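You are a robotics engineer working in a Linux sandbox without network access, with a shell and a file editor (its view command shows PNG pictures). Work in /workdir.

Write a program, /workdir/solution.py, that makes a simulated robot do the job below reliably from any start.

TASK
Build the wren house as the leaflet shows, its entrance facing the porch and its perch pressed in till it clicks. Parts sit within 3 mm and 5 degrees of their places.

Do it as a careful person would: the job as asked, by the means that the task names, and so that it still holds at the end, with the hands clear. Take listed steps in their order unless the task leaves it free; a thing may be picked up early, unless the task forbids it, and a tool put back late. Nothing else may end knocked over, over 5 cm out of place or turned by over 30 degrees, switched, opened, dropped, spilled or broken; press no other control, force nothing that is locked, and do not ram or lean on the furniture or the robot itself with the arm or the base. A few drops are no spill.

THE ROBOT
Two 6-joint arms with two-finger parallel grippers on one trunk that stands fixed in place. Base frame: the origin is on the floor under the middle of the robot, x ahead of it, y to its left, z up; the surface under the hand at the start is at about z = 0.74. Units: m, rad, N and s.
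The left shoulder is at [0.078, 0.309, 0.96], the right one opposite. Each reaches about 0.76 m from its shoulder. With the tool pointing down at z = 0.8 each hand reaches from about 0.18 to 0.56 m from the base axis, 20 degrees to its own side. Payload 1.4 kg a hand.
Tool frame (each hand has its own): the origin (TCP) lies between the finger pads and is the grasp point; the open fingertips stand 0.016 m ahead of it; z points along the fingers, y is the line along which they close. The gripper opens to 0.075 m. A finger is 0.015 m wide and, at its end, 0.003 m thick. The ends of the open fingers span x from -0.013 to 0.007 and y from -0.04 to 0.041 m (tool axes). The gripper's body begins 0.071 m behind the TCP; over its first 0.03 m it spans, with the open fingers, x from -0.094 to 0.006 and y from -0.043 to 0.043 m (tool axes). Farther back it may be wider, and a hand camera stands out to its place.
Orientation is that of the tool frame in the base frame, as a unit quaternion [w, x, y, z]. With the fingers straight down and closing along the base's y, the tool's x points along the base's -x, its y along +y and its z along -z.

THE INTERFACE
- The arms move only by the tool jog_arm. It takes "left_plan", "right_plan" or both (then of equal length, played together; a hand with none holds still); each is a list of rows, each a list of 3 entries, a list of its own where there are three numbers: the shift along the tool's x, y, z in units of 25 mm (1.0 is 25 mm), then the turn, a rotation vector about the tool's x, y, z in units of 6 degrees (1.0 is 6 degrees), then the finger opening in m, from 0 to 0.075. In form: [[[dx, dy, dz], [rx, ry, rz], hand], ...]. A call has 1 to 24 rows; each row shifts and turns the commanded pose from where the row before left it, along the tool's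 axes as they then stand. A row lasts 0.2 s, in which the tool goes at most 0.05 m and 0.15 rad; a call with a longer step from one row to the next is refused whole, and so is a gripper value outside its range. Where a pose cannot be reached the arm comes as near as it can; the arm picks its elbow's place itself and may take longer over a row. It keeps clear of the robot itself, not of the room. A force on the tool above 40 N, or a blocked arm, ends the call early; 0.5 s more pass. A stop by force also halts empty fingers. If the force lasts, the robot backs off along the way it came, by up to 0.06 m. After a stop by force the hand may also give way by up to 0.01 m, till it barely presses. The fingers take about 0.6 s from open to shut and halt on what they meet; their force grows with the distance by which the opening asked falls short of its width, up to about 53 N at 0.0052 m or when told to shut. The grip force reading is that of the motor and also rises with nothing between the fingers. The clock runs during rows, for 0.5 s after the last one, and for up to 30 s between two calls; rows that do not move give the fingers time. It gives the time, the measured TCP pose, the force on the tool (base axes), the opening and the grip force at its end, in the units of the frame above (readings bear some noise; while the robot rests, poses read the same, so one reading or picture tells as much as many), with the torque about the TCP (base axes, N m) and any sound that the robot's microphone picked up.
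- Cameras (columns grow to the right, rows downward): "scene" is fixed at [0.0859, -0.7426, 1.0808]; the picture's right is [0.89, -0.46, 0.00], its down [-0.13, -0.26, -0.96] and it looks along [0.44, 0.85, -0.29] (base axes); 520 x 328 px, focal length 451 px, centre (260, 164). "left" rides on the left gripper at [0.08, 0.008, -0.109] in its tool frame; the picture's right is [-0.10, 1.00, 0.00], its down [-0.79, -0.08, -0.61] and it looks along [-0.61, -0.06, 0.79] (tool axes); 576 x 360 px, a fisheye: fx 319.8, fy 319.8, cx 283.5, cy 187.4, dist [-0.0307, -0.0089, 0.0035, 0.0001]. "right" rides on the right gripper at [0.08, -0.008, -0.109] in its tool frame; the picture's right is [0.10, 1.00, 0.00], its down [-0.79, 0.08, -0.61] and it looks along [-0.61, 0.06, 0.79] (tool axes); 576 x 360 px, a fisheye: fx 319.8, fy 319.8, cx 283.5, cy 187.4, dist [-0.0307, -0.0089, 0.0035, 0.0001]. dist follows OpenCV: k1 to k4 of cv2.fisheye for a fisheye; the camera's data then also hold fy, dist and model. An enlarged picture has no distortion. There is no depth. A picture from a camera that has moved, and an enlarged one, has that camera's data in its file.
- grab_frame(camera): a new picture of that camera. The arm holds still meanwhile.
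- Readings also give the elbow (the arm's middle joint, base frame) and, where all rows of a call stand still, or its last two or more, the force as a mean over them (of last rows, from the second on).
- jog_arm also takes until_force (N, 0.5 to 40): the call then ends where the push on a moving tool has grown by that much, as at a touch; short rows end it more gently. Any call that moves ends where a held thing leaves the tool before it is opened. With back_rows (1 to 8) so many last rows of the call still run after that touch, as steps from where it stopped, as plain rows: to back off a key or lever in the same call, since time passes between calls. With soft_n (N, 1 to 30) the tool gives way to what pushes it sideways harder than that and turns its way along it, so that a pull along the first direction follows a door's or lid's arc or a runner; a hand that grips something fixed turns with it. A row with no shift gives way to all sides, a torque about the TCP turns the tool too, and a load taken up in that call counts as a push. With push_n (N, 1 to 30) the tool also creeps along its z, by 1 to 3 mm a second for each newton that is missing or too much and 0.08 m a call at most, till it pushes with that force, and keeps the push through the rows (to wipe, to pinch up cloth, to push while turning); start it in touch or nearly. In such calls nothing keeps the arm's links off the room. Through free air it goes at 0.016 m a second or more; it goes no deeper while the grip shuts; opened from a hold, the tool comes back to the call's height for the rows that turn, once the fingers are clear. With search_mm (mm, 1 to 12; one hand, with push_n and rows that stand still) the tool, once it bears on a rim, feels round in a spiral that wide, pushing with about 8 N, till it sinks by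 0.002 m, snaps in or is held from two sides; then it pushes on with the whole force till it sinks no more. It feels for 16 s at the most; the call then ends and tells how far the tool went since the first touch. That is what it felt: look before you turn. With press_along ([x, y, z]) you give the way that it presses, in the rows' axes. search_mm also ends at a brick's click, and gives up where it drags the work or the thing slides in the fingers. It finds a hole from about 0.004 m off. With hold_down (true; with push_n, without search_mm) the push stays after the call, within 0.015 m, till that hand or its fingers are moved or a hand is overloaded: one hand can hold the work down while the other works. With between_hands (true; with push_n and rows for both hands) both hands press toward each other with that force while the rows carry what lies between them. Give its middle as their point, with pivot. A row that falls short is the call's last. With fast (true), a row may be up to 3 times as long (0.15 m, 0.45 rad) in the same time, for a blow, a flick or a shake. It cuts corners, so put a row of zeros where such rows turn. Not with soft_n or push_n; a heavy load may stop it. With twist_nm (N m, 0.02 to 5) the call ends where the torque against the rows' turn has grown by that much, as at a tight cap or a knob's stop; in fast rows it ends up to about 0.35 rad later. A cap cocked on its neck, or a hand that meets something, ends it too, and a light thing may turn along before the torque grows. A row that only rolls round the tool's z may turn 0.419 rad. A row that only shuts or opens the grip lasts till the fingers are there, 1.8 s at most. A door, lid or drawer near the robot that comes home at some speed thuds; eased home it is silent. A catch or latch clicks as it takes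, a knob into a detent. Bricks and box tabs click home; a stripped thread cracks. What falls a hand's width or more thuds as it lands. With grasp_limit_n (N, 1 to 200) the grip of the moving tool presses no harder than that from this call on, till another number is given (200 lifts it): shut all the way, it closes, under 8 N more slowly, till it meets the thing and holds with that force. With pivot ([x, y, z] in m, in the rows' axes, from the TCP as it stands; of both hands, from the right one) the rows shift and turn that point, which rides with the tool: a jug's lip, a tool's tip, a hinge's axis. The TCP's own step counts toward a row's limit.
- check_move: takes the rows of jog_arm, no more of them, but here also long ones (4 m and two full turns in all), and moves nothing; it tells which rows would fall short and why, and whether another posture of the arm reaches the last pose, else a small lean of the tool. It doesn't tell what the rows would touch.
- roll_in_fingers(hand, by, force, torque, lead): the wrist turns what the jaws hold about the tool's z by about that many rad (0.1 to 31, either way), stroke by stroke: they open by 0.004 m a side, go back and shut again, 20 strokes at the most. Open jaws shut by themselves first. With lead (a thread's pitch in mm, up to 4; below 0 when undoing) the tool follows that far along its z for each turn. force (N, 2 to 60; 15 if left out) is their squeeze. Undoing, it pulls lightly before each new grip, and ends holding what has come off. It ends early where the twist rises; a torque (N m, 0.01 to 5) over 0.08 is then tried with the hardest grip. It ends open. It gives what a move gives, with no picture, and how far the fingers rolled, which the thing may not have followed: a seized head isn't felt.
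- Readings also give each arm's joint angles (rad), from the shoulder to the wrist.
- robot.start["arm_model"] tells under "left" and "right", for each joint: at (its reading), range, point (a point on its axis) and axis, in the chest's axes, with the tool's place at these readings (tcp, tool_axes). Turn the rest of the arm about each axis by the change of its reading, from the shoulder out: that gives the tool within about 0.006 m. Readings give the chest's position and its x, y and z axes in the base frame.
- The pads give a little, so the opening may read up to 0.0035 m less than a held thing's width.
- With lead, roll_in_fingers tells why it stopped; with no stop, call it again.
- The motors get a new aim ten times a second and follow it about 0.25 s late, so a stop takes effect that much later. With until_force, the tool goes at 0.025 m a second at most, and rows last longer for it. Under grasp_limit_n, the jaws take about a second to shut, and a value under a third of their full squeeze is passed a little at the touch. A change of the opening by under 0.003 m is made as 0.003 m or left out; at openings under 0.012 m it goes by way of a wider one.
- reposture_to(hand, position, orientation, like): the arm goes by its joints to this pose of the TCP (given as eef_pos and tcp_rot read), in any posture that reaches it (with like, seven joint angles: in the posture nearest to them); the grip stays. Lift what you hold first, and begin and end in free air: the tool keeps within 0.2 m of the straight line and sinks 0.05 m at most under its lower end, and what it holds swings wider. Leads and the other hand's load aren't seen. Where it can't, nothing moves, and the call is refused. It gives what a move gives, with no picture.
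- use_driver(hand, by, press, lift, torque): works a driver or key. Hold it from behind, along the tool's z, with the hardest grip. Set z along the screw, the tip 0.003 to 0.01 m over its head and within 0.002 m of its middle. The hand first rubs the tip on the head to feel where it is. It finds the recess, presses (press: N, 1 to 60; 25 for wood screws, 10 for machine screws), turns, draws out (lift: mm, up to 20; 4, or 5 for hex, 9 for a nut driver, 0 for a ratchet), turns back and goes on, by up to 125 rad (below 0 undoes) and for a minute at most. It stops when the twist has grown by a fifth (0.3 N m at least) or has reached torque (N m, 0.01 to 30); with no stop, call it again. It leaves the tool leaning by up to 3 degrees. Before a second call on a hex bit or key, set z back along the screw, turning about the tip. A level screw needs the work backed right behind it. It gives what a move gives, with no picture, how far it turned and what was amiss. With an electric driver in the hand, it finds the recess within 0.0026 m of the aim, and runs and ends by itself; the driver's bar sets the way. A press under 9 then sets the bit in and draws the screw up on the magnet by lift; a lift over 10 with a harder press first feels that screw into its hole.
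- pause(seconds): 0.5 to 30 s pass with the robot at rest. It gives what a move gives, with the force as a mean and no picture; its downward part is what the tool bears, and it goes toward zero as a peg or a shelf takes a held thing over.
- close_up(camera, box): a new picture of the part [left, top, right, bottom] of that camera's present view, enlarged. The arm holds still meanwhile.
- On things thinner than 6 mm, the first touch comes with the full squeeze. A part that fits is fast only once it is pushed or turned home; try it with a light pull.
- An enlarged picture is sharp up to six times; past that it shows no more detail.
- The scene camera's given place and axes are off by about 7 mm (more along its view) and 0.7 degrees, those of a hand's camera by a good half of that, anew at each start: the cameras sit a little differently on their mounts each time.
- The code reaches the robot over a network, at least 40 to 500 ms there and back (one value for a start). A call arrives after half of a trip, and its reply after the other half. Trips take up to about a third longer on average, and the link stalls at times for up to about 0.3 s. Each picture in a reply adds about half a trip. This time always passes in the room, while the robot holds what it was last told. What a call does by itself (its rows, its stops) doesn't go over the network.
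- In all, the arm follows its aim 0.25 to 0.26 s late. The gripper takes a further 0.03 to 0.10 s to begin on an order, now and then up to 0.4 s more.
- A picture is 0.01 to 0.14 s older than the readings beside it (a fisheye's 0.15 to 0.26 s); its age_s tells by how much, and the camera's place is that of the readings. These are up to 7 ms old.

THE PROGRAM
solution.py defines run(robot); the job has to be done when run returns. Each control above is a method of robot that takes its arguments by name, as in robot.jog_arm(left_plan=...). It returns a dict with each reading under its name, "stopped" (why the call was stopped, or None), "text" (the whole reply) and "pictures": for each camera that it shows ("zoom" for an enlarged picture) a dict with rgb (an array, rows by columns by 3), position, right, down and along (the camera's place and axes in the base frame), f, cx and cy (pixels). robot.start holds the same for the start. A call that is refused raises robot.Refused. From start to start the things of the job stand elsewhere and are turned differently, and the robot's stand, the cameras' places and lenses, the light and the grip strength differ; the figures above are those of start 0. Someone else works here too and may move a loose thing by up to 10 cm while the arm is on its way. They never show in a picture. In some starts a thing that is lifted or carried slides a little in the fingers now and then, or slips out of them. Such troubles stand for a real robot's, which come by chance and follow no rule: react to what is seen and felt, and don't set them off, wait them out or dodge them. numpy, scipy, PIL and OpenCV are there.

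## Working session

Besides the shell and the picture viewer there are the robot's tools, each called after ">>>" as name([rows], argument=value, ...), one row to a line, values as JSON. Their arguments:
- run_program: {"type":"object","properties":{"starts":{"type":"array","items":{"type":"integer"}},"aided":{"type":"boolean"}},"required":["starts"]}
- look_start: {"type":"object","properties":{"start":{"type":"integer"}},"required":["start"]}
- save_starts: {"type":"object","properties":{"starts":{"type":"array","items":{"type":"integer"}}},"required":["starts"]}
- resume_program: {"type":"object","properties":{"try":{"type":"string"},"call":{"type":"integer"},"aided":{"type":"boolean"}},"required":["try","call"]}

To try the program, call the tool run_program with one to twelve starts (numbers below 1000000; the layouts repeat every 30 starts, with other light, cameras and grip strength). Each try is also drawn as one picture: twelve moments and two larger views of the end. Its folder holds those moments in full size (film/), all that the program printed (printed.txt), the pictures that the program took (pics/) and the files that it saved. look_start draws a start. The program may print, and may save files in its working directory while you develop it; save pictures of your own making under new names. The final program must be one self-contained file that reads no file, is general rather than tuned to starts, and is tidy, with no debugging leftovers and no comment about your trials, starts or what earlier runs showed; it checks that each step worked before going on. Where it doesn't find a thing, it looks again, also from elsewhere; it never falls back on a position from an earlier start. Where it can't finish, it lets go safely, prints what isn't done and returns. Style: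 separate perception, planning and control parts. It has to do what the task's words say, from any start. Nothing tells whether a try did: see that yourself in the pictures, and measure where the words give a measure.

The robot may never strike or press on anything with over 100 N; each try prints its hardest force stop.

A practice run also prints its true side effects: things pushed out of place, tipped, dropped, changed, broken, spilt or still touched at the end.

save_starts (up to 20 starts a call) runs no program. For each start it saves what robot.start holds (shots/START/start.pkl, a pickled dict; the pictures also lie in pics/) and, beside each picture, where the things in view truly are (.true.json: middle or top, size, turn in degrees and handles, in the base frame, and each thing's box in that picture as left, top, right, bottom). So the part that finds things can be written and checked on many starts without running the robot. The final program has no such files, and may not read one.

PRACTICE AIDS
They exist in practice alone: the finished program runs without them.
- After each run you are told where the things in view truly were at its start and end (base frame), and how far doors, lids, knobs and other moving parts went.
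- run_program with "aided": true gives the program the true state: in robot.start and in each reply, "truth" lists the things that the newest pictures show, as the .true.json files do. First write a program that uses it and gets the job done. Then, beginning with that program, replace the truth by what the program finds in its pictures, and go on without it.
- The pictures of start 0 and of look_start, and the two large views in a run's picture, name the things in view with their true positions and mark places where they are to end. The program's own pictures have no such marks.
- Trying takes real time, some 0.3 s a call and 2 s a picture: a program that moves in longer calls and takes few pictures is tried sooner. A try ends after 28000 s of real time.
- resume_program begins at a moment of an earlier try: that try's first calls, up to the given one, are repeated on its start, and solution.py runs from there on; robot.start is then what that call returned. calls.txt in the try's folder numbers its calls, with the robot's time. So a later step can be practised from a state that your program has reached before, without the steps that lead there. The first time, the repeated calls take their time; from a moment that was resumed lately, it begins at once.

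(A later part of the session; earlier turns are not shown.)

```bash
cd /workdir; ls -la . src dev runs; wc -l src/*.py
```

```text
.:
total 44
drwxr-xr-x  8 agent agent 4096 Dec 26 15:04 .
drwxr-xr-x 22 root  root  4096 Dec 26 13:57 ..
drwxr-xr-x  3 agent agent 4096 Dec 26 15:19 dev
-rw-r--r--  1 agent agent  656 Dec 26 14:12 mont.py
drwxr-xr-x  2 agent agent 4096 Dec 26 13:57 pics
drwxr-xr-x 32 agent agent 4096 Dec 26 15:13 runs
drwxr-xr-x 32 agent agent 4096 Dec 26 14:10 shots
-rw-r--r--  1 agent agent  668 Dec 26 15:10 solution.py
drwxr-xr-x  2 agent agent 4096 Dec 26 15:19 src
drwxr-xr-x  3 agent agent 4096 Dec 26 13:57 start0

dev:
total 156
drwxr-xr-x 3 agent agent  4096 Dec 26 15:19 .
drwxr-xr-x 8 agent agent  4096 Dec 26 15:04 ..
drwxr-xr-x 2 agent agent  4096 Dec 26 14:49 __pycache__
-rw-r--r-- 1 agent agent  3456 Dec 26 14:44 calib.py
-rw-r--r-- 1 agent agent  1376 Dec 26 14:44 calib2.py
-rw-r--r-- 1 agent agent   926 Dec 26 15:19 dbg.py
-rw-r--r-- 1 agent agent   618 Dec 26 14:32 draw.py
-rw-r--r-- 1 agent agent  2554 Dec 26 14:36 explore.py
-rw-r--r-- 1 agent agent  2595 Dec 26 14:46 fing.py
-rw-r--r-- 1 agent agent  3315 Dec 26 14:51 fing2.py
-rw-r--r-- 1 agent agent  1315 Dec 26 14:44 kerr.py
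-rw-r--r-- 1 agent agent  1985 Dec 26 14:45 kerr2.py
-rw-r--r-- 1 agent agent  4895 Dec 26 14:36 kin.py
-rw-r--r-- 1 agent agent 55828 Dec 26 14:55 layouts.pkl
-rw-r--r-- 1 agent agent  1866 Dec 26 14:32 parts0.py
-rw-r--r-- 1 agent agent  4620 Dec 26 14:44 shapes.py
-rw-r--r-- 1 agent agent   853 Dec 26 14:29 snaps.py
-rw-r--r-- 1 agent agent  4790 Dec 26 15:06 study.py
-rw-r--r-- 1 agent agent  1004 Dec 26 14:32 t1.py
-rw-r--r-- 1 agent agent  2735 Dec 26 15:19 t_survey.py
-rw-r--r-- 1 agent agent 12116 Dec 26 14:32 vis.py

runs:
total 128
drwxr-xr-x 32 agent agent 4096 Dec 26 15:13 .
drwxr-xr-x  8 agent agent 4096 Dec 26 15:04 ..
drwxr-xr-x  4 agent agent 4096 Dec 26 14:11 003_start0
drwxr-xr-x  4 agent agent 4096 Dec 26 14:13 004_start2
drwxr-xr-x  4 agent agent 4096 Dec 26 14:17 005_start0
drwxr-xr-x  4 agent agent 4096 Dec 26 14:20 006_start0
drwxr-xr-x  4 agent agent 4096 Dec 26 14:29 007_start0
drwxr-xr-x  4 agent agent 4096 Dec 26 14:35 008_start17
drwxr-xr-x  4 agent agent 4096 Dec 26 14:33 008_start2
drwxr-xr-x  4 agent agent 4096 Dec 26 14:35 008_start4
drwxr-xr-x  4 agent agent 4096 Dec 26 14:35 008_start9
drwxr-xr-x  4 agent agent 4096 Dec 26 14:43 009_start17
drwxr-xr-x  4 agent agent 4096 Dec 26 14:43 009_start2
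drwxr-xr-x  4 agent agent 4096 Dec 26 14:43 009_start4
drwxr-xr-x  4 agent agent 4096 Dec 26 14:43 009_start9
drwxr-xr-x  4 agent agent 4096 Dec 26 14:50 010_start13
drwxr-xr-x  4 agent agent 4096 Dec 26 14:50 010_start2
drwxr-xr-x  4 agent agent 4096 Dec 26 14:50 010_start22
drwxr-xr-x  4 agent agent 4096 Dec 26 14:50 010_start8
drwxr-xr-x  4 agent agent 4096 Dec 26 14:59 011_start1
drwxr-xr-x  4 agent agent 4096 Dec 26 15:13 012_start30
drwxr-xr-x  4 agent agent 4096 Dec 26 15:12 012_start32
drwxr-xr-x  4 agent agent 4096 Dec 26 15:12 012_start33
drwxr-xr-x  4 agent agent 4096 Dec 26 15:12 012_start35
drwxr-xr-x  4 agent agent 4096 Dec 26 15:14 012_start39
drwxr-xr-x  4 agent agent 4096 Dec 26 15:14 012_start40
drwxr-xr-x  4 agent agent 4096 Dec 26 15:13 012_start47
drwxr-xr-x  4 agent agent 4096 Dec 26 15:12 012_start49
drwxr-xr-x  4 agent agent 4096 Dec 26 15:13 012_start52
drwxr-xr-x  4 agent agent 4096 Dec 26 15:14 012_start56
drwxr-xr-x  4 agent agent 4096 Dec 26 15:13 012_start57
drwxr-xr-x  4 agent agent 4096 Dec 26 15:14 012_start58

src:
total 68
drwxr-xr-x 2 agent agent  4096 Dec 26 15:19 .
drwxr-xr-x 8 agent agent  4096 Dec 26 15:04 ..
-rw-r--r-- 1 agent agent  3201 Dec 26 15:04 a_geometry.py
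-rw-r--r-- 1 agent agent 11242 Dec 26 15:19 b_parts.py
-rw-r--r-- 1 agent agent 16167 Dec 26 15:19 c_vision.py
-rw-r--r-- 1 agent agent 14147 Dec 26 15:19 d_scene.py
-rw-r--r-- 1 agent agent  9996 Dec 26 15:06 e_reach.py
  105 src/a_geometry.py
  233 src/b_parts.py
  309 src/c_vision.py
  273 src/d_scene.py
  183 src/e_reach.py
 1103 total
```

```bash
cd /workdir; cat src/a_geometry.py src/b_parts.py
```

```text
import cv2
import numpy as np
from scipy.ndimage import gaussian_filter1d
from scipy.spatial import ConvexHull
from scipy.spatial.transform import Rotation

# ======================================================================================================================
# Geometry. Poses are 4 x 4 matrices in metres; a twist is a shift followed by a rotation vector.
# ======================================================================================================================

MM = 0.001
HANDS = ("left", "right")
SAME = np.eye(4)


def unit(v):
    v = np.asarray(v, float)
    return v / np.linalg.norm(v, axis=-1, keepdims=True)


def pose(R=None, p=None):
    T = np.eye(4)
    if R is not None:
        T[:3, :3] = R
    if p is not None:
        T[:3, 3] = p
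    return T


def shift(x=0.0, y=0.0, z=0.0):
    """A shift, given in mm."""
    return pose(None, (x * MM, y * MM, z * MM))


def turn(axis, degrees):
    return pose(spin("xyz".index(axis), np.radians(degrees)))


def spin(axis, angles):
    """Rotation matrices about the axis 0, 1 or 2, for an angle or an array of them."""
    c, s = np.cos(angles), np.sin(angles)
    i, j = (axis + 1) % 3, (axis + 2) % 3
    R = np.zeros(np.shape(angles) + (3, 3))
    R[..., axis, axis], R[..., i, i], R[..., j, j], R[..., j, i], R[..., i, j] = 1, c, c, s, -s
    return R


def rot(v):
    """The rotation matrix of a rotation vector."""
    angle = float(np.sqrt(v[0] * v[0] + v[1] * v[1] + v[2] * v[2]))
    if angle < 1e-12:
        return np.eye(3)
    x, y, z = v[0] / angle, v[1] / angle, v[2] / angle
    K = np.array([[0, -z, y], [z, 0, -x], [-y, x, 0]])
    return np.eye(3) + np.sin(angle) * K + (1 - np.cos(angle)) * K @ K


def rotvec(R):
    w = np.array([R[2, 1] - R[1, 2], R[0, 2] - R[2, 0], R[1, 0] - R[0, 1]]) / 2
    s, c = np.linalg.norm(w), (R[0, 0] + R[1, 1] + R[2, 2] - 1) / 2
    if c < -0.95:
        return Rotation.from_matrix(R[:3, :3]).as_rotvec()
    return w if s < 1e-9 else w * np.arctan2(s, c) / s


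def twist(x):
    return pose(rot(x[3:]), x[:3])


def twist_of(T):
    return np.r_[T[:3, 3], rotvec(T)]


def inv(T):
    return np.linalg.inv(T)


def apply(T, points):
    return np.asarray(points, float) @ np.swapaxes(T[..., :3, :3], -1, -2) + (T[:3, 3] if T.ndim == 2 else T[..., None, :3, 3])


def apart(A, B):
    """How many mm and degrees lie between two poses."""
    x = twist_of(inv(A) @ B)
    return np.linalg.norm(x[:3]) / MM, np.degrees(np.linalg.norm(x[3:]))


def between(A, B, count):
    """So many poses along the straight way from A to B, the last of them B."""
    x = twist_of(inv(A) @ B)
    return np.array([A @ twist(x * k / count) for k in range(1, count + 1)])


def doubt(mm, degrees):
    """The covariance of a pose that is known to so many mm and degrees (one figure, or one for each axis)."""
    return np.diag(np.r_[np.broadcast_to(mm, 3) * MM, np.radians(np.broadcast_to(degrees, 3))] ** 2.0)


def carry_over(T):
    """The matrix that turns a small twist of a frame into the twist of the frame at T in it."""
    R, p = T[:3, :3].T, T[:3, 3]
    return np.block([[R, R @ np.cross(np.eye(3), p).T], [np.zeros((3, 3)), R]])


DOWN = turn("y", 180)
from a_geometry import *

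# ======================================================================================================================
# Models of the kit and of the hand, drawn in mm
# ======================================================================================================================

COLOURS = ["orange", "red", "cream", "teal", "wood", "grey"]
SHARP, SMOOTH, RIM = 0, 1, 2


def rect(x0, x1, y0, y1):
    return [(x0, y0), (x1, y0), (x1, y1), (x0, y1)]


class Shape:
    """A thing as convex solids, which hide and collide, and as points along its edges, which are seen."""

    def __init__(self, name, colour):
        self.name, self.main_colour = name, colour
        self.solids, self.corners, self._rows = [], [], []

    def solid(self, points):
        points = np.asarray(points, float) * MM
        self.solids.append(np.unique(np.round(ConvexHull(points).equations, 6), axis=0))
        self.corners.append(points)

    def box(self, x0, x1, y0, y1, z0, z1):
        self.solid([(x, y, z) for x, y in rect(x0, x1, y0, y1) for z in (z0, z1)])
        return self

    def edge(self, a, b, n1, n2, colour=None, kind=SHARP, spacing=3.0):
        """The edge from a to b between the faces with the normals n1 and n2."""
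        a, b = np.asarray(a, float), np.asarray(b, float)
        length = np.linalg.norm(b - a)
        count = max(1, round(length / spacing))
        for s in (np.arange(count) + 0.5) / count:
            self._rows.append(np.r_[(a + s * (b - a)) * MM, (b - a) / length, n1, n2, kind,
                                    COLOURS.index(colour or self.main_colour)])

    def prism(self, outline, lo, hi, axes, colour=None, skip=(), spacing=3.0):
        """outline runs anticlockwise in axes[0:2] and is drawn out along axes[2]. Faces in skip get no edges."""
        order = ["xyz".index(c) for c in axes]

        def at(u, v, w):
            p = np.zeros(3)
            p[order] = u, v, w
            return p

        self.solid([at(u, v, w) for u, v in outline for w in (lo, hi)])
        sides = list(zip(outline, outline[1:] + outline[:1]))
        normals = [unit(at(b[1] - a[1], a[0] - b[0], 0)) for a, b in sides]
        for i, (a, b) in enumerate(sides):
            following = (i + 1) % len(sides)
            for name, w, sign in (("lo", lo, -1), ("hi", hi, 1)):
                if i not in skip and name not in skip:
                    self.edge(at(*a, w), at(*b, w), normals[i], at(0, 0, sign), colour, spacing=spacing)
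            if i not in skip and following not in skip:
                self.edge(at(*b, lo), at(*b, hi), normals[i], normals[following], colour, spacing=0.4 * spacing)
        return self

    def rod(self, start, axis, profile, colour=None, spacing=1.5, sides=16):
        """A convex body of revolution; profile lists (distance along the axis, radius)."""
        axis = unit(axis)
        u = unit(np.cross(axis, [0, 1, 0] if abs(axis[1]) < 0.7 else [1, 0, 0]))
        v = np.cross(axis, u)

        def radial(k):
            return np.cos(2 * np.pi * k / sides) * u + np.sin(2 * np.pi * k / sides) * v

        def at(i, k):
            return np.asarray(start, float) + profile[i][0] * axis + profile[i][1] * radial(k)

        def face(i, k):
            if i < 0 or i >= len(profile) - 1:
                return -axis if i < 0 else axis
            (s0, r0), (s1, r1) = profile[i], profile[i + 1]
            return unit((s1 - s0) * radial(k + 0.5) + (r0 - r1) * axis)

        self.solid([at(i, k) for i in range(len(profile)) for k in range(0, sides, 2)])
        for k in range(sides):
            for i in range(len(profile)):
                self.edge(at(i, k), at(i, k + 1), face(i - 1, k), face(i, k), colour, SMOOTH, spacing)
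                if i + 1 < len(profile):
                    self.edge(at(i, k), at(i + 1, k), face(i, k - 1), face(i, k), colour, SMOOTH, spacing)
        return self

    def opening(self, loop, normal, spacing=2.0):
        """The rim of a slot in the face with this normal."""
        loop = np.asarray(loop, float)
        for a, b in zip(loop, np.roll(loop, -1, axis=0)):
            wall = unit(np.cross(normal, b - a))
            self.edge(a, b, normal, wall * np.sign(wall @ (loop.mean(0) - a)), None, RIM, spacing)

    def hole(self, centre, normal, radius, sides=16):
        u = unit(np.cross(normal, [1, 0, 0]))
        a = 2 * np.pi * np.arange(sides)[:, None] / sides
        ring = np.cos(a) * u + np.sin(a) * np.cross(normal, u)
        self.opening(centre + radius / np.cos(np.pi / sides) * ring, normal, 3.0)

    def done(self):
        rows = np.array(self._rows).reshape(-1, 14)
        self.points, self.along, self.n1, self.n2 = (rows[:, i:i + 3] for i in (0, 3, 6, 9))
        self.kind, self.colour = rows[:, 12].astype(int), rows[:, 13].astype(int)
        every = np.vstack(self.corners)
        self.lo, self.hi = every.min(0), every.max(0)
        self.middle = (self.lo + self.hi) / 2
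        self.radius = np.linalg.norm(every - self.middle, axis=1).max()
        self.skin = self.points[np.unique(np.round(self.points / (9 * MM)), axis=0, return_index=True)[1]]
        return self


SLOPE = 35.0
SLOPE_PEG = np.array([36.0, 95 + 19 * np.tan(np.radians(SLOPE))])
RIDGE = 95 + 43 * np.tan(np.radians(SLOPE))
TAB = 14.0
PERCH_HEIGHT = 36.0


def floor_shape():
    """The origin is on top, amid the four slots; the porch lies toward -y."""
    shape = Shape("floor", "orange").prism(rect(-75, 75, -100, 70), -18, 0, "xyz")
    for side in (-50, 50):
        shape.opening([(x, side + y, 0) for x, y in rect(-28.5, 28.5, -5.5, 5.5)], (0, 0, 1))
        shape.opening([(side + x, y, 0) for x, y in rect(-5.5, 5.5, -20.5, 20.5)], (0, 0, 1))
    return shape.done()


def add_tab(shape, half):
    shape.prism([(1.5 - half, -TAB), (half - 1.5, -TAB), (half, 1.5 - TAB), (half, 0), (-half, 0), (-half, 1.5 - TAB)],
                -5, 5, "xzy", "wood", skip=(3,))


def gable_shape(entrance):
    """The origin is amid the lower edge; the entrance's ring faces -y."""
    shape = Shape("entrance gable" if entrance else "plain gable", "red")
    shape.prism([(-55, 0), (55, 0), (55, 95), (12, RIDGE), (-12, RIDGE), (-55, 95)], -5, 5, "xzy")
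    add_tab(shape, 28)
    shape.rod((0, 0, RIDGE), (0, 0, 1), [(0, 3), (13, 3), (14, 2)], "wood")
    for side in (-1, 1):
        normal = (side * np.sin(np.radians(SLOPE)), 0, np.cos(np.radians(SLOPE)))
        shape.rod((side * SLOPE_PEG[0], 0, SLOPE_PEG[1]), normal, [(0, 3), (11, 3), (12, 2)], "wood")
    if entrance:
        shape.hole(np.array([0, -5, PERCH_HEIGHT]), (0, -1, 0), 3.7)
        shape.solid([(21 * np.cos(a), y, 75 + 21 * np.sin(a)) for a in np.arange(8) * np.pi / 4 for y in (-7, -5)])
    return shape.done()


def wall_shape():
    shape = Shape("wall", "cream").prism(rect(-44, 44, 0, 91), -5, 5, "xzy")
    add_tab(shape, 20)
    return shape.done()


def panel_shape():
    """The origin is amid the underside; +x runs up the roof."""
    shape = Shape("roof panel", "teal").prism(rect(-39, 39, -76, 76), 0, 8, "xyz")
    shape.prism(rect(-39, 21, -7, 7), 8, 20, "xyz", skip=("lo",), spacing=2)
    for y in (-50, 50):
        shape.hole(np.array([11, y, 8]), (0, 0, 1), 3.8)
    return shape.done()


def beam_shape():
    shape = Shape("ridge beam", "orange").prism(rect(-23, 23, -80, 80), 10, 18, "xyz")
    shape.prism(rect(-9.5, 9.5, -79.5, 79.5), 0, 10, "xyz", skip=("hi",))
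    for y in (-50, 50):
        shape.hole(np.array([0, y, 18]), (0, 0, 1), 3.85)
    return shape.done()


def perch_shape():
    """The origin is at the shoulder; the thin tip points along +x."""
    shape = Shape("perch", "wood").rod((0, 0, 0), (1, 0, 0), [(-36, 4.8), (-35.5, 5.6), (-34.3, 6), (0, 6)], spacing=1.0)
    return shape.rod((0, 0, 0), (1, 0, 0), [(0, 3.6), (7.5, 3.6), (9, 2.4)], spacing=0.7).done()


# A finger, from its tip to its root: z, the x of its back edge, and its thickness. Its front edge is at x = 6.
FINGER = np.array([(16, -5, 2.5), (12, -8.5, 3.1), (-8, -26.5, 6.6), (-14, -32, 7.9), (-25, -42, 12.3),
                   (-38, -61, 17.5), (-52, -82, 24.5), (-62, -95, 24.5)])


def hand_shape(gap):
    """The hand as its own camera sees it, in the tool's frame."""
    shape = Shape("hand", "grey").box(-94, 8, -50, 50, -101, -60)
    for side in (-1, 1):
        def at(x, thickness, z):
            return x, side * (gap / MM / 2 + thickness), z

        shape.solid([at(x, t, z) for z, back, thick in FINGER for x in (back, 6) for t in (0, thick)])
        shape.edge(at(6, 2.92, 13), at(5.97, 6.64, -8), (1, 0, 0), (0, side, 3), spacing=1)
        shape.edge(at(6.46, 7.88, -14), at(6.85, 17.49, -38), (1, 0, 0), (0, side, 3), spacing=1)
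        shape.edge(at(6, 0.7, 15.7), at(6, 1.9, 15.7), (1, 0, 0), (0, 0, 1), spacing=0.15)
    return shape.done()


FLOOR, PLAIN, ENTRANCE, WALL = floor_shape(), gable_shape(False), gable_shape(True), wall_shape()
PANEL, BEAM, PERCH = panel_shape(), beam_shape(), perch_shape()
BLOCK = Shape("perch block", "wood").prism(rect(-20, 20, -20, 20), 0, 14, "xyz", spacing=2).done()
TRAY = Shape("tray", "grey").prism(rect(-118, 118, -143, 143), -1, 0, "xyz", spacing=6).box(-125, 125, -150, 150, -9, -1).done()
RACK = Shape("rack", "wood").prism(rect(-60, 60, -135, 135), -16, 0, "xyz", spacing=8).box(-100, 100, -150, 150, -25, -16).done()
LEAFLET = Shape("leaflet", "grey").prism([(0, 0), (3, 0), (155, 264), (152, 265)], -210, 210, "yzx", spacing=10).done()
STAND = Shape("stand", "grey").box(-80, 160, -490, 490, 835, 892).box(-70, 15, -45, 45, 890, 1600).done()

BENCH, TRAY_TOP, RACK_TOP = 740.0, 749.0, 765.0

# Where the boards stand in the rack, and the perch's block on the tray
RACK_SLOTS = [(WALL, shift(0, -105)), (WALL, shift(0, -35)), (ENTRANCE, shift(0, 40)), (PLAIN, shift(0, 110))]
BLOCK_SPOT = shift(85, -103)

# How things lie on a level surface at z = 0; the first is the usual one
RESTS = {FLOOR: [shift(z=18)], PANEL: [SAME], BEAM: [SAME], PERCH: [shift(z=6), shift(z=14) @ turn("y", 90)],
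         RACK: [shift(z=25)], TRAY: [shift(z=9)], LEAFLET: [SAME]}
RESTS.update({board: [SAME, shift(z=5) @ turn("x", 90), shift(z=5) @ turn("x", -90)] for board in (PLAIN, ENTRANCE, WALL)})

# Where the parts go, in the floor's frame
PLACES = {
    PLAIN: [shift(0, 50, 0)],
    WALL: [shift(x, 0, 0) @ turn("z", 90) for x in (-50, 50)],
    ENTRANCE: [shift(0, -50, 0)],
    PANEL: [turn("z", a) @ shift(-SLOPE_PEG[0], 0, SLOPE_PEG[1]) @ turn("y", -SLOPE) @ shift(-11) for a in (0, 180)],
    BEAM: [shift(0, 0, RIDGE)],
    PERCH: [shift(0, -55, PERCH_HEIGHT) @ turn("z", 90)],
}
LEAFLET_ORDER = [PLAIN, WALL, WALL, ENTRANCE, PANEL, PANEL, BEAM, PERCH]

# The turns after which a part looks and fits as before
HALF_TURN = np.array([SAME, turn("z", 180)])
LIKE_TURNS = {FLOOR: SAME[None], PLAIN: HALF_TURN, ENTRANCE: SAME[None], WALL: HALF_TURN, PANEL: SAME[None],
              BEAM: HALF_TURN, PERCH: np.array([turn("x", a) for a in range(0, 360, 15)])}

# The way in which a part goes into its place, in its own frame, and how many mm of it are guided
WAYS = {PLAIN: ((0, 0, -1), TAB), ENTRANCE: ((0, 0, -1), TAB), WALL: ((0, 0, -1), TAB), PANEL: ((0, 0, -1), 12.0),
        BEAM: ((0, 0, -1), 14.0), PERCH: ((1, 0, 0), 9.0)}
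```

```bash
cd /workdir; cat src/c_vision.py
```

```text
from b_parts import *

# ======================================================================================================================
# Perception: finding the models in pictures
# ======================================================================================================================

# Colours, as lines with a width in the plane (log R/G, log B/G), once the bench top has been balanced to BENCH_HUE
BENCH_HUE = np.array([-0.17, -0.19])
HUES = {"orange": ((0.45, -0.36), (0.74, -0.80), 0.085), "red": ((0.80, -0.07), (1.40, -0.30), 0.13),
        "cream": ((0.03, -0.17), (0.14, -0.33), 0.06), "teal": ((-0.50, -0.02), (-1.30, -0.05), 0.10),
        "wood": ((0.22, -0.36), (0.50, -0.78), 0.065), "grey": ((0.0, 0.03), (0.15, -0.11), 0.06)}


def hue_of(rgb):
    logs = np.log(rgb + 6.0)
    return logs[..., [0, 2]] - logs[..., 1:2]


def colour_cast(pictures):
    """How far the colour of the green bench top lies off its usual one in these pictures."""
    rgb = np.vstack([cv2.blur(p["rgb"].astype(np.float32), (3, 3))[::2, ::2].reshape(-1, 3) for p in pictures])
    hue = hue_of(rgb[rgb.max(1) > 45])
    a, b = hue.T
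    green = (a < -0.03) & (a > -0.45) & (a + b < -0.24) & (a + b > -0.48)
    return np.median(hue[green], axis=0) - BENCH_HUE if green.sum() > 500 else np.zeros(2)


def camera_of(picture):
    axes = np.array([picture["right"], picture["down"], picture["along"]]).T
    return pose(Rotation.from_matrix(axes).as_matrix(), picture["position"])


class View:
    """One picture of a hand's camera, taken at the joint angles q with the fingers gap apart.

    camera and tool are the poses of these two in the base frame, as far as they are known.
    """

    def __init__(self, picture, cast, hand, q, gap):
        self.rgb = picture["rgb"].astype(np.float32)
        self.size = np.array(self.rgb.shape[1::-1])
        self.f = np.array([picture["f"], picture.get("fy", picture["f"])], float)
        self.dist = picture["dist"] if picture.get("model") == "fisheye" else None
        self.centre = np.array([picture["cx"], picture["cy"]], float) - 0.5
        self.hue = hue_of(cv2.GaussianBlur(self.rgb, (0, 0), 0.8)) - np.float32(cast)
        self.hand, self.q, self.fingers = hand, q, hand_shape(gap)
        self.camera, self.tool, self._maps = SAME, None, {}

    def own_hand(self):
        return [] if self.tool is None else [(self.fingers, self.tool)]

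    def _bend(self, angle):
        k, a2 = self.dist, angle * angle
        return angle * (1 + a2 * (k[0] + a2 * (k[1] + a2 * (k[2] + a2 * k[3]))))

    def project(self, P):
        """The pixels of points given in the camera's frame."""
        if self.dist is None:
            return P[..., :2] / np.maximum(P[..., 2:], 1e-3) * self.f + self.centre
        r = np.hypot(P[..., 0], P[..., 1]) + 1e-9
        return P[..., :2] * (self._bend(np.minimum(np.arctan2(r, P[..., 2]), 1.5)) / r)[..., None] * self.f + self.centre

    def rays(self, pixels):
        m = (np.asarray(pixels, float) - self.centre) / self.f
        if self.dist is None:
            return unit(np.c_[m, np.ones(len(m))])
        r = np.linalg.norm(m, axis=1, keepdims=True) + 1e-12
        angle = r.copy()
        for _ in range(6):
            angle += r - self._bend(angle)
        return np.c_[m / r * np.sin(angle), np.cos(angle)]

    def inside(self, pixels, margin=3):
        return ((pixels > margin) & (pixels < self.size - 1 - margin)).all(-1)

    def likeness(self, colour):
        """For each pixel, from 0 to 1, how well it has that colour."""
        if colour not in self._maps:
            a, b, width = HUES[colour]
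            d = np.subtract(b, a, dtype=np.float32)
            u, v = self.hue[..., 0] - np.float32(a[0]), self.hue[..., 1] - np.float32(a[1])
            s = np.clip((u * d[0] + v * d[1]) / (d @ d), 0, 1)
            self._maps[colour] = np.exp(-((u - s * d[0]) ** 2 + (v - s * d[1]) ** 2) / np.float32(2 * width ** 2))
        return self._maps[colour]

    def covered(self, bodies):
        """A picture that is 1 where these bodies, a list of (shape, pose), appear."""
        mask = np.zeros(self.rgb.shape[:2], np.float32)
        for shape, T in bodies:
            for corners in shape.corners:
                P = apply(inv(self.camera) @ T, corners)
                if P[:, 2].min() > 0.005:
                    pixels = np.clip(self.project(P), -5000, 5000).astype(np.int32)
                    cv2.fillConvexPoly(mask, cv2.convexHull(pixels), 1)
        return mask


def sample(image, pixels):
    return cv2.remap(image, pixels.astype(np.float32), None, cv2.INTER_LINEAR, borderMode=cv2.BORDER_REPLICATE)


def hidden(P, bodies, slack=0.0008):
    """Which of the points P lie behind one of the bodies, all in the camera's frame."""
    reach = np.linalg.norm(P, axis=1)
    rays = P / reach[:, None]
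    out = np.zeros(len(P), bool)
    for shape, T in bodies:
        middle = apply(T, shape.middle)
        near = np.flatnonzero(~out & (middle @ middle - (rays @ middle) ** 2 < shape.radius ** 2))
        if not len(near):
            continue
        eye, local = -T[:3, 3] @ T[:3, :3], rays[near] @ T[:3, :3]
        for planes in shape.solids:
            rate = local @ planes[:, :3].T
            rate[np.abs(rate) < 1e-9] = 1e-9
            t = -(planes[:, :3] @ eye + planes[:, 3]) / rate
            enter = np.where(rate < 0, t, 0.0).max(1)
            leave = np.minimum(np.where(rate > 0, t, np.inf).min(1), reach[near])
            out[near[leave - enter > slack]] = True
    return out


def placed(group, T):
    return [(shape, T @ S) for shape, S in group]


class Outline:
    """The edge points of a group, a list of (shape, pose), that a view should show when the group stands at T."""

    def __init__(self, view, group, T, others=(), whole=False):
        self.view, self.to_camera = view, inv(view.camera)
        T = self.to_camera @ T
        bodies, rows = placed(group, T), []
        for (shape, S), (_, W) in zip(group, bodies):
            sight = unit(-W[:3, 3] @ W[:3, :3] - shape.points)
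            f1, f2 = (shape.n1 * sight).sum(1), (shape.n2 * sight).sum(1)
            front, back = np.maximum(f1, f2), np.minimum(f1, f2)
            crease = (shape.kind == SHARP) & (back > 0)
            keep = np.where(shape.kind == RIM, f1 > 0.25, (front > 0) & ((back <= 0) | (crease & (back > 0.1))))
            outward = np.where(shape.kind[:, None] == RIM, shape.n2, shape.n1 + shape.n2)
            rows.append(np.c_[apply(S, shape.points), shape.along @ S[:3, :3].T, outward @ S[:3, :3].T,
                              shape.kind, crease, shape.colour][keep])
        rows = np.vstack(rows)
        P = apply(T, rows[:, :3])
        keep = (P[:, 2] > 0.02) & (whole | view.inside(view.project(P)))
        keep[keep] = ~hidden(P[keep], bodies + placed([*others, *([] if whole else view.own_hand())], self.to_camera))
        rays = unit(P) @ T[:3, :3]
        across = np.cross(rays, rows[:, 3:6])
        keep &= np.linalg.norm(across, axis=1) > 0.2
        rows, P, across = rows[keep], P[keep], unit(across[keep])
        self.points, self.pixels = rows[:, :3], view.project(P)
        self.across = across * np.where((across * rows[:, 6:9]).sum(1) < 0, -1, 1)[:, None]
        step, out = (view.project(P + 1e-4 * v @ T[:3, :3].T) - self.pixels for v in (rows[:, 3:6], self.across))
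        normal = unit(step[:, ::-1] * [1, -1] + 1e-12)
        self.normal = normal * np.where((out * normal).sum(1) < 0, -1, 1)[:, None]
        self.per_mm = view.f[0] * MM / np.linalg.norm(P, axis=1)
        self.rim, self.crease, self.colour = rows[:, 9] == RIM, rows[:, 10] > 0, rows[:, 11].astype(int)

    def __len__(self):
        return len(self.points)

    def likeness(self, pixels, rows=slice(None)):
        """How well the pixels, a row of them for each point, have that point's colour."""
        out = np.zeros(pixels.shape[:2], np.float32)
        for colour in np.unique(self.colour[rows]):
            mine = self.colour[rows] == colour
            out[mine] = sample(self.view.likeness(COLOURS[colour]), pixels[mine])
        return out

    def silhouette(self, count):
        """The indices of about so many points on the outer contour."""
        rows = np.flatnonzero(~self.crease & ~self.rim)
        return rows[::max(1, len(rows) // count)]

    def find_edges(self, reach):
        """Finds, across each point, the three likeliest edges: their offsets in pixels and their merits."""
        pad = 7
        s = np.arange(-2 * reach - pad, 2 * reach + pad + 1) * 0.5
        line = self.pixels[:, None] + s[None, :, None] * self.normal[:, None]
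        side = self.normal[:, None, ::-1] * [1, -1]
        rgb = sum(sample(self.view.rgb, line + k * side) for k in (-1.0, 0.0, 1.0)) / 3
        slope = np.linalg.norm(gaussian_filter1d(rgb, 1.4, axis=1, order=1), axis=2) * 2
        strength = slope / (gaussian_filter1d(rgb.max(2), 6, axis=1) + 25)
        like = self.likeness(line)
        inner = np.maximum(np.roll(like, 4, 1), np.roll(like, 7, 1))
        outer = np.minimum(np.roll(like, -4, 1), np.roll(like, -7, 1))
        fits = np.where(self.crease[:, None], 0.6 * np.minimum(inner, outer),
                        inner * np.where(self.rim[:, None], 1.0, 1 - 0.75 * outer))
        merit = fits * strength / (strength + 0.04) * (strength > 0.012)
        before, after = np.roll(slope, 1, 1), np.roll(slope, -1, 1)
        merit[(slope < before) | (slope <= after) | ~self.view.inside(line, 1)] = 0
        merit[:, :pad] = merit[:, -pad:] = 0
        offsets = s + 0.25 * (before - after) / np.minimum(before - 2 * slope + after, -1e-6)
        best = np.argsort(-merit, axis=1)[:, :3]
        self.merit = np.take_along_axis(merit, best, 1)
        self.offsets = np.where(self.merit > 0.02, np.take_along_axis(offsets, best, 1), 1e3)

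    def match(self, T, scale):
        """Misses against the best edges, in units of their scatter; their weights; their slopes by a twist of T."""
        T = self.to_camera @ T
        P = apply(T, self.points)
        pixels = self.view.project(P)
        scatter = np.maximum(scale, np.hypot(0.9, 0.3 * self.per_mm))[:, None]
        slopes = np.stack([((self.view.project(P + 1e-5 * axis) - pixels) * self.normal).sum(1) / 1e-5
                           for axis in T[:3, :3].T], 1) / scatter
        misses = (self.offsets - ((pixels - self.pixels) * self.normal).sum(1)[:, None]) / scatter
        weights = self.merit / (1 + misses ** 2) ** 2
        pick = np.argmax(weights, 1)[:, None]
        return (np.take_along_axis(misses, pick, 1)[:, 0], np.take_along_axis(weights, pick, 1)[:, 0],
                np.c_[slopes, np.cross(self.points, slopes)])


class Fit:
    """The pose near a guess at which the edges of a group lie best on those in the views.

    share is the part of its visible contour that was found, and count the number of points; information and pull
    are the curvature and the slope of the evidence there, by a twist of the pose.
    """

    TRUST = 0.4

    def __init__(self, views, group, guess, covariance, others=(), reach=14, prior=None):
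        prior, stiffness = guess if prior is None else prior, np.linalg.inv(covariance)
        self.pose, self.outlines, self.count, self.share = guess, [], 0, 0.0
        for reach in [r for r in (24, 14, 7) if r <= reach] + [4, 3]:
            self.outlines = [o for o in (Outline(view, group, self.pose, others) for view in views) if len(o)]
            if not self.outlines:
                return
            for outline in self.outlines:
                outline.find_edges(reach)
            for scale in np.geomspace(0.7, 0.3, 4) * reach:
                self._weigh(scale)
                strain = stiffness @ twist_of(inv(prior) @ self.pose)
                self.pose = self.pose @ twist(np.linalg.solve(self.information + stiffness, self.pull - strain))
        miss, weight = self._weigh(0)
        found = (np.abs(miss) < 1.3) & (weight > 0.03)
        contour = np.concatenate([~o.crease for o in self.outlines])
        self.count, self.share = int(found[contour].sum()), float(found[contour].sum() / max(1, contour.sum()))

    def _weigh(self, scale):
        miss, weight, J = (np.concatenate(x) for x in zip(*(o.match(self.pose, scale) for o in self.outlines)))
        JW = J.T * weight * self.TRUST
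        self.information, self.pull = JW @ J, JW @ miss
        return miss, weight

    @property
    def merit(self):
        """Grows with the points found and falls with those missed."""
        return self.count * (1 - 1.5 * (1 / max(self.share, 0.01) - 1))


def align_by_colour(view, group, T, degrees):
    """Turns a group about the camera, by up to so many degrees, till its contour has its colour just inside."""
    outline = Outline(view, group, T)
    rows = outline.silhouette(250)
    rays = unit(apply(outline.to_camera @ T, outline.points[rows]))
    middle = unit(rays.mean(0))
    u = unit(np.cross(middle, [0, 1, 0]))
    grid = np.radians(np.linspace(-degrees, degrees, 29))
    turns = np.array([a * u + b * np.cross(middle, u) for a in grid for b in grid])
    pixels = view.project(rays[:, None] + np.cross(turns[None], rays[:, None]))
    depth = (grid[1] - grid[0]) * view.f[0] * outline.normal[rows, None]
    score = sum(outline.likeness(pixels - k * depth, rows) - outline.likeness(pixels + k * depth, rows) for k in (0.8, 1.6))
    score = (score * view.inside(pixels)).mean(0) - 0.1 * (turns ** 2).sum(1) / grid[-1] ** 2
    return view.camera @ pose(rot(turns[np.argmax(score)])) @ outline.to_camera @ T


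def coloured_spots(view, colour, height, step, known):
    """The cells of a level grid at that height which the view shows in this colour, but for the known bodies."""
    mask = (view.likeness(colour) > 0.45) & (view.covered(known + view.own_hand()) == 0)
    rows, columns = np.nonzero(cv2.erode(mask.astype(np.uint8), np.ones((3, 3))))
    rays = view.rays(np.c_[columns, rows]) @ view.camera[:3, :3].T
    reach = (height - view.camera[2, 3]) / np.minimum(rays[:, 2], -1e-6)
    spots = (view.camera[:3, 3] + reach[:, None] * rays)[(reach > 0) & (reach < 0.62)]
    spots = spots[(spots[:, 0] > 0.13) & (spots[:, 0] < 0.9) & (np.abs(spots[:, 1]) < 0.7), :2]
    return np.unique(np.round(spots / step), axis=0) * step


def guess_poses(views, group, rest, spots, headings, step, count=4):
    """The likeliest poses of a group that lies as rest does, with rest's origin at one of the spots.

    A pose is judged by the colours just inside and just outside of its contour.
    """
    open_parts = [1 - view.covered(view.own_hand()) for view in views]
    tiles = np.floor(spots / max(0.13, 12 * step))
    rated = []
    for tile in np.unique(tiles, axis=0):
        mine = np.c_[spots, np.zeros(len(spots))][(tiles == tile).all(1)]
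        middle = mine.mean(0)
        for heading in headings:
            T = pose(None, middle) @ turn("z", heading) @ rest
            score = np.zeros(len(mine))
            for view, open_part in zip(views, open_parts):
                outline = Outline(view, group, T, whole=True)
                rows = outline.silhouette(45)
                if len(rows) < 10:
                    continue
                moves = (mine - middle) @ outline.to_camera[:3, :3].T
                inner, outer = (view.project(apply(outline.to_camera @ T, outline.points[rows] + k * step *
                                                   outline.across[rows])[:, None] + moves) for k in (-1.1, 1.1))
                seen = view.inside(inner) * view.inside(outer) * sample(open_part, inner) * sample(open_part, outer)
                score += (seen * (outline.likeness(inner, rows) - outline.likeness(outer, rows) - 0.25)).mean(0)
            rated += [(score[k], pose(None, mine[k] - middle) @ T) for k in np.argsort(-score)[:2]]
    best = []
    for score, T in sorted(rated, key=lambda row: -row[0]):
        if score > 0.06 and len(best) < count and all(max(apart(T, other)[0] * MM / step / 3, apart(T, other)[1] / 25) > 1
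                                                      for other in best):
            best.append(T)
    return best
```

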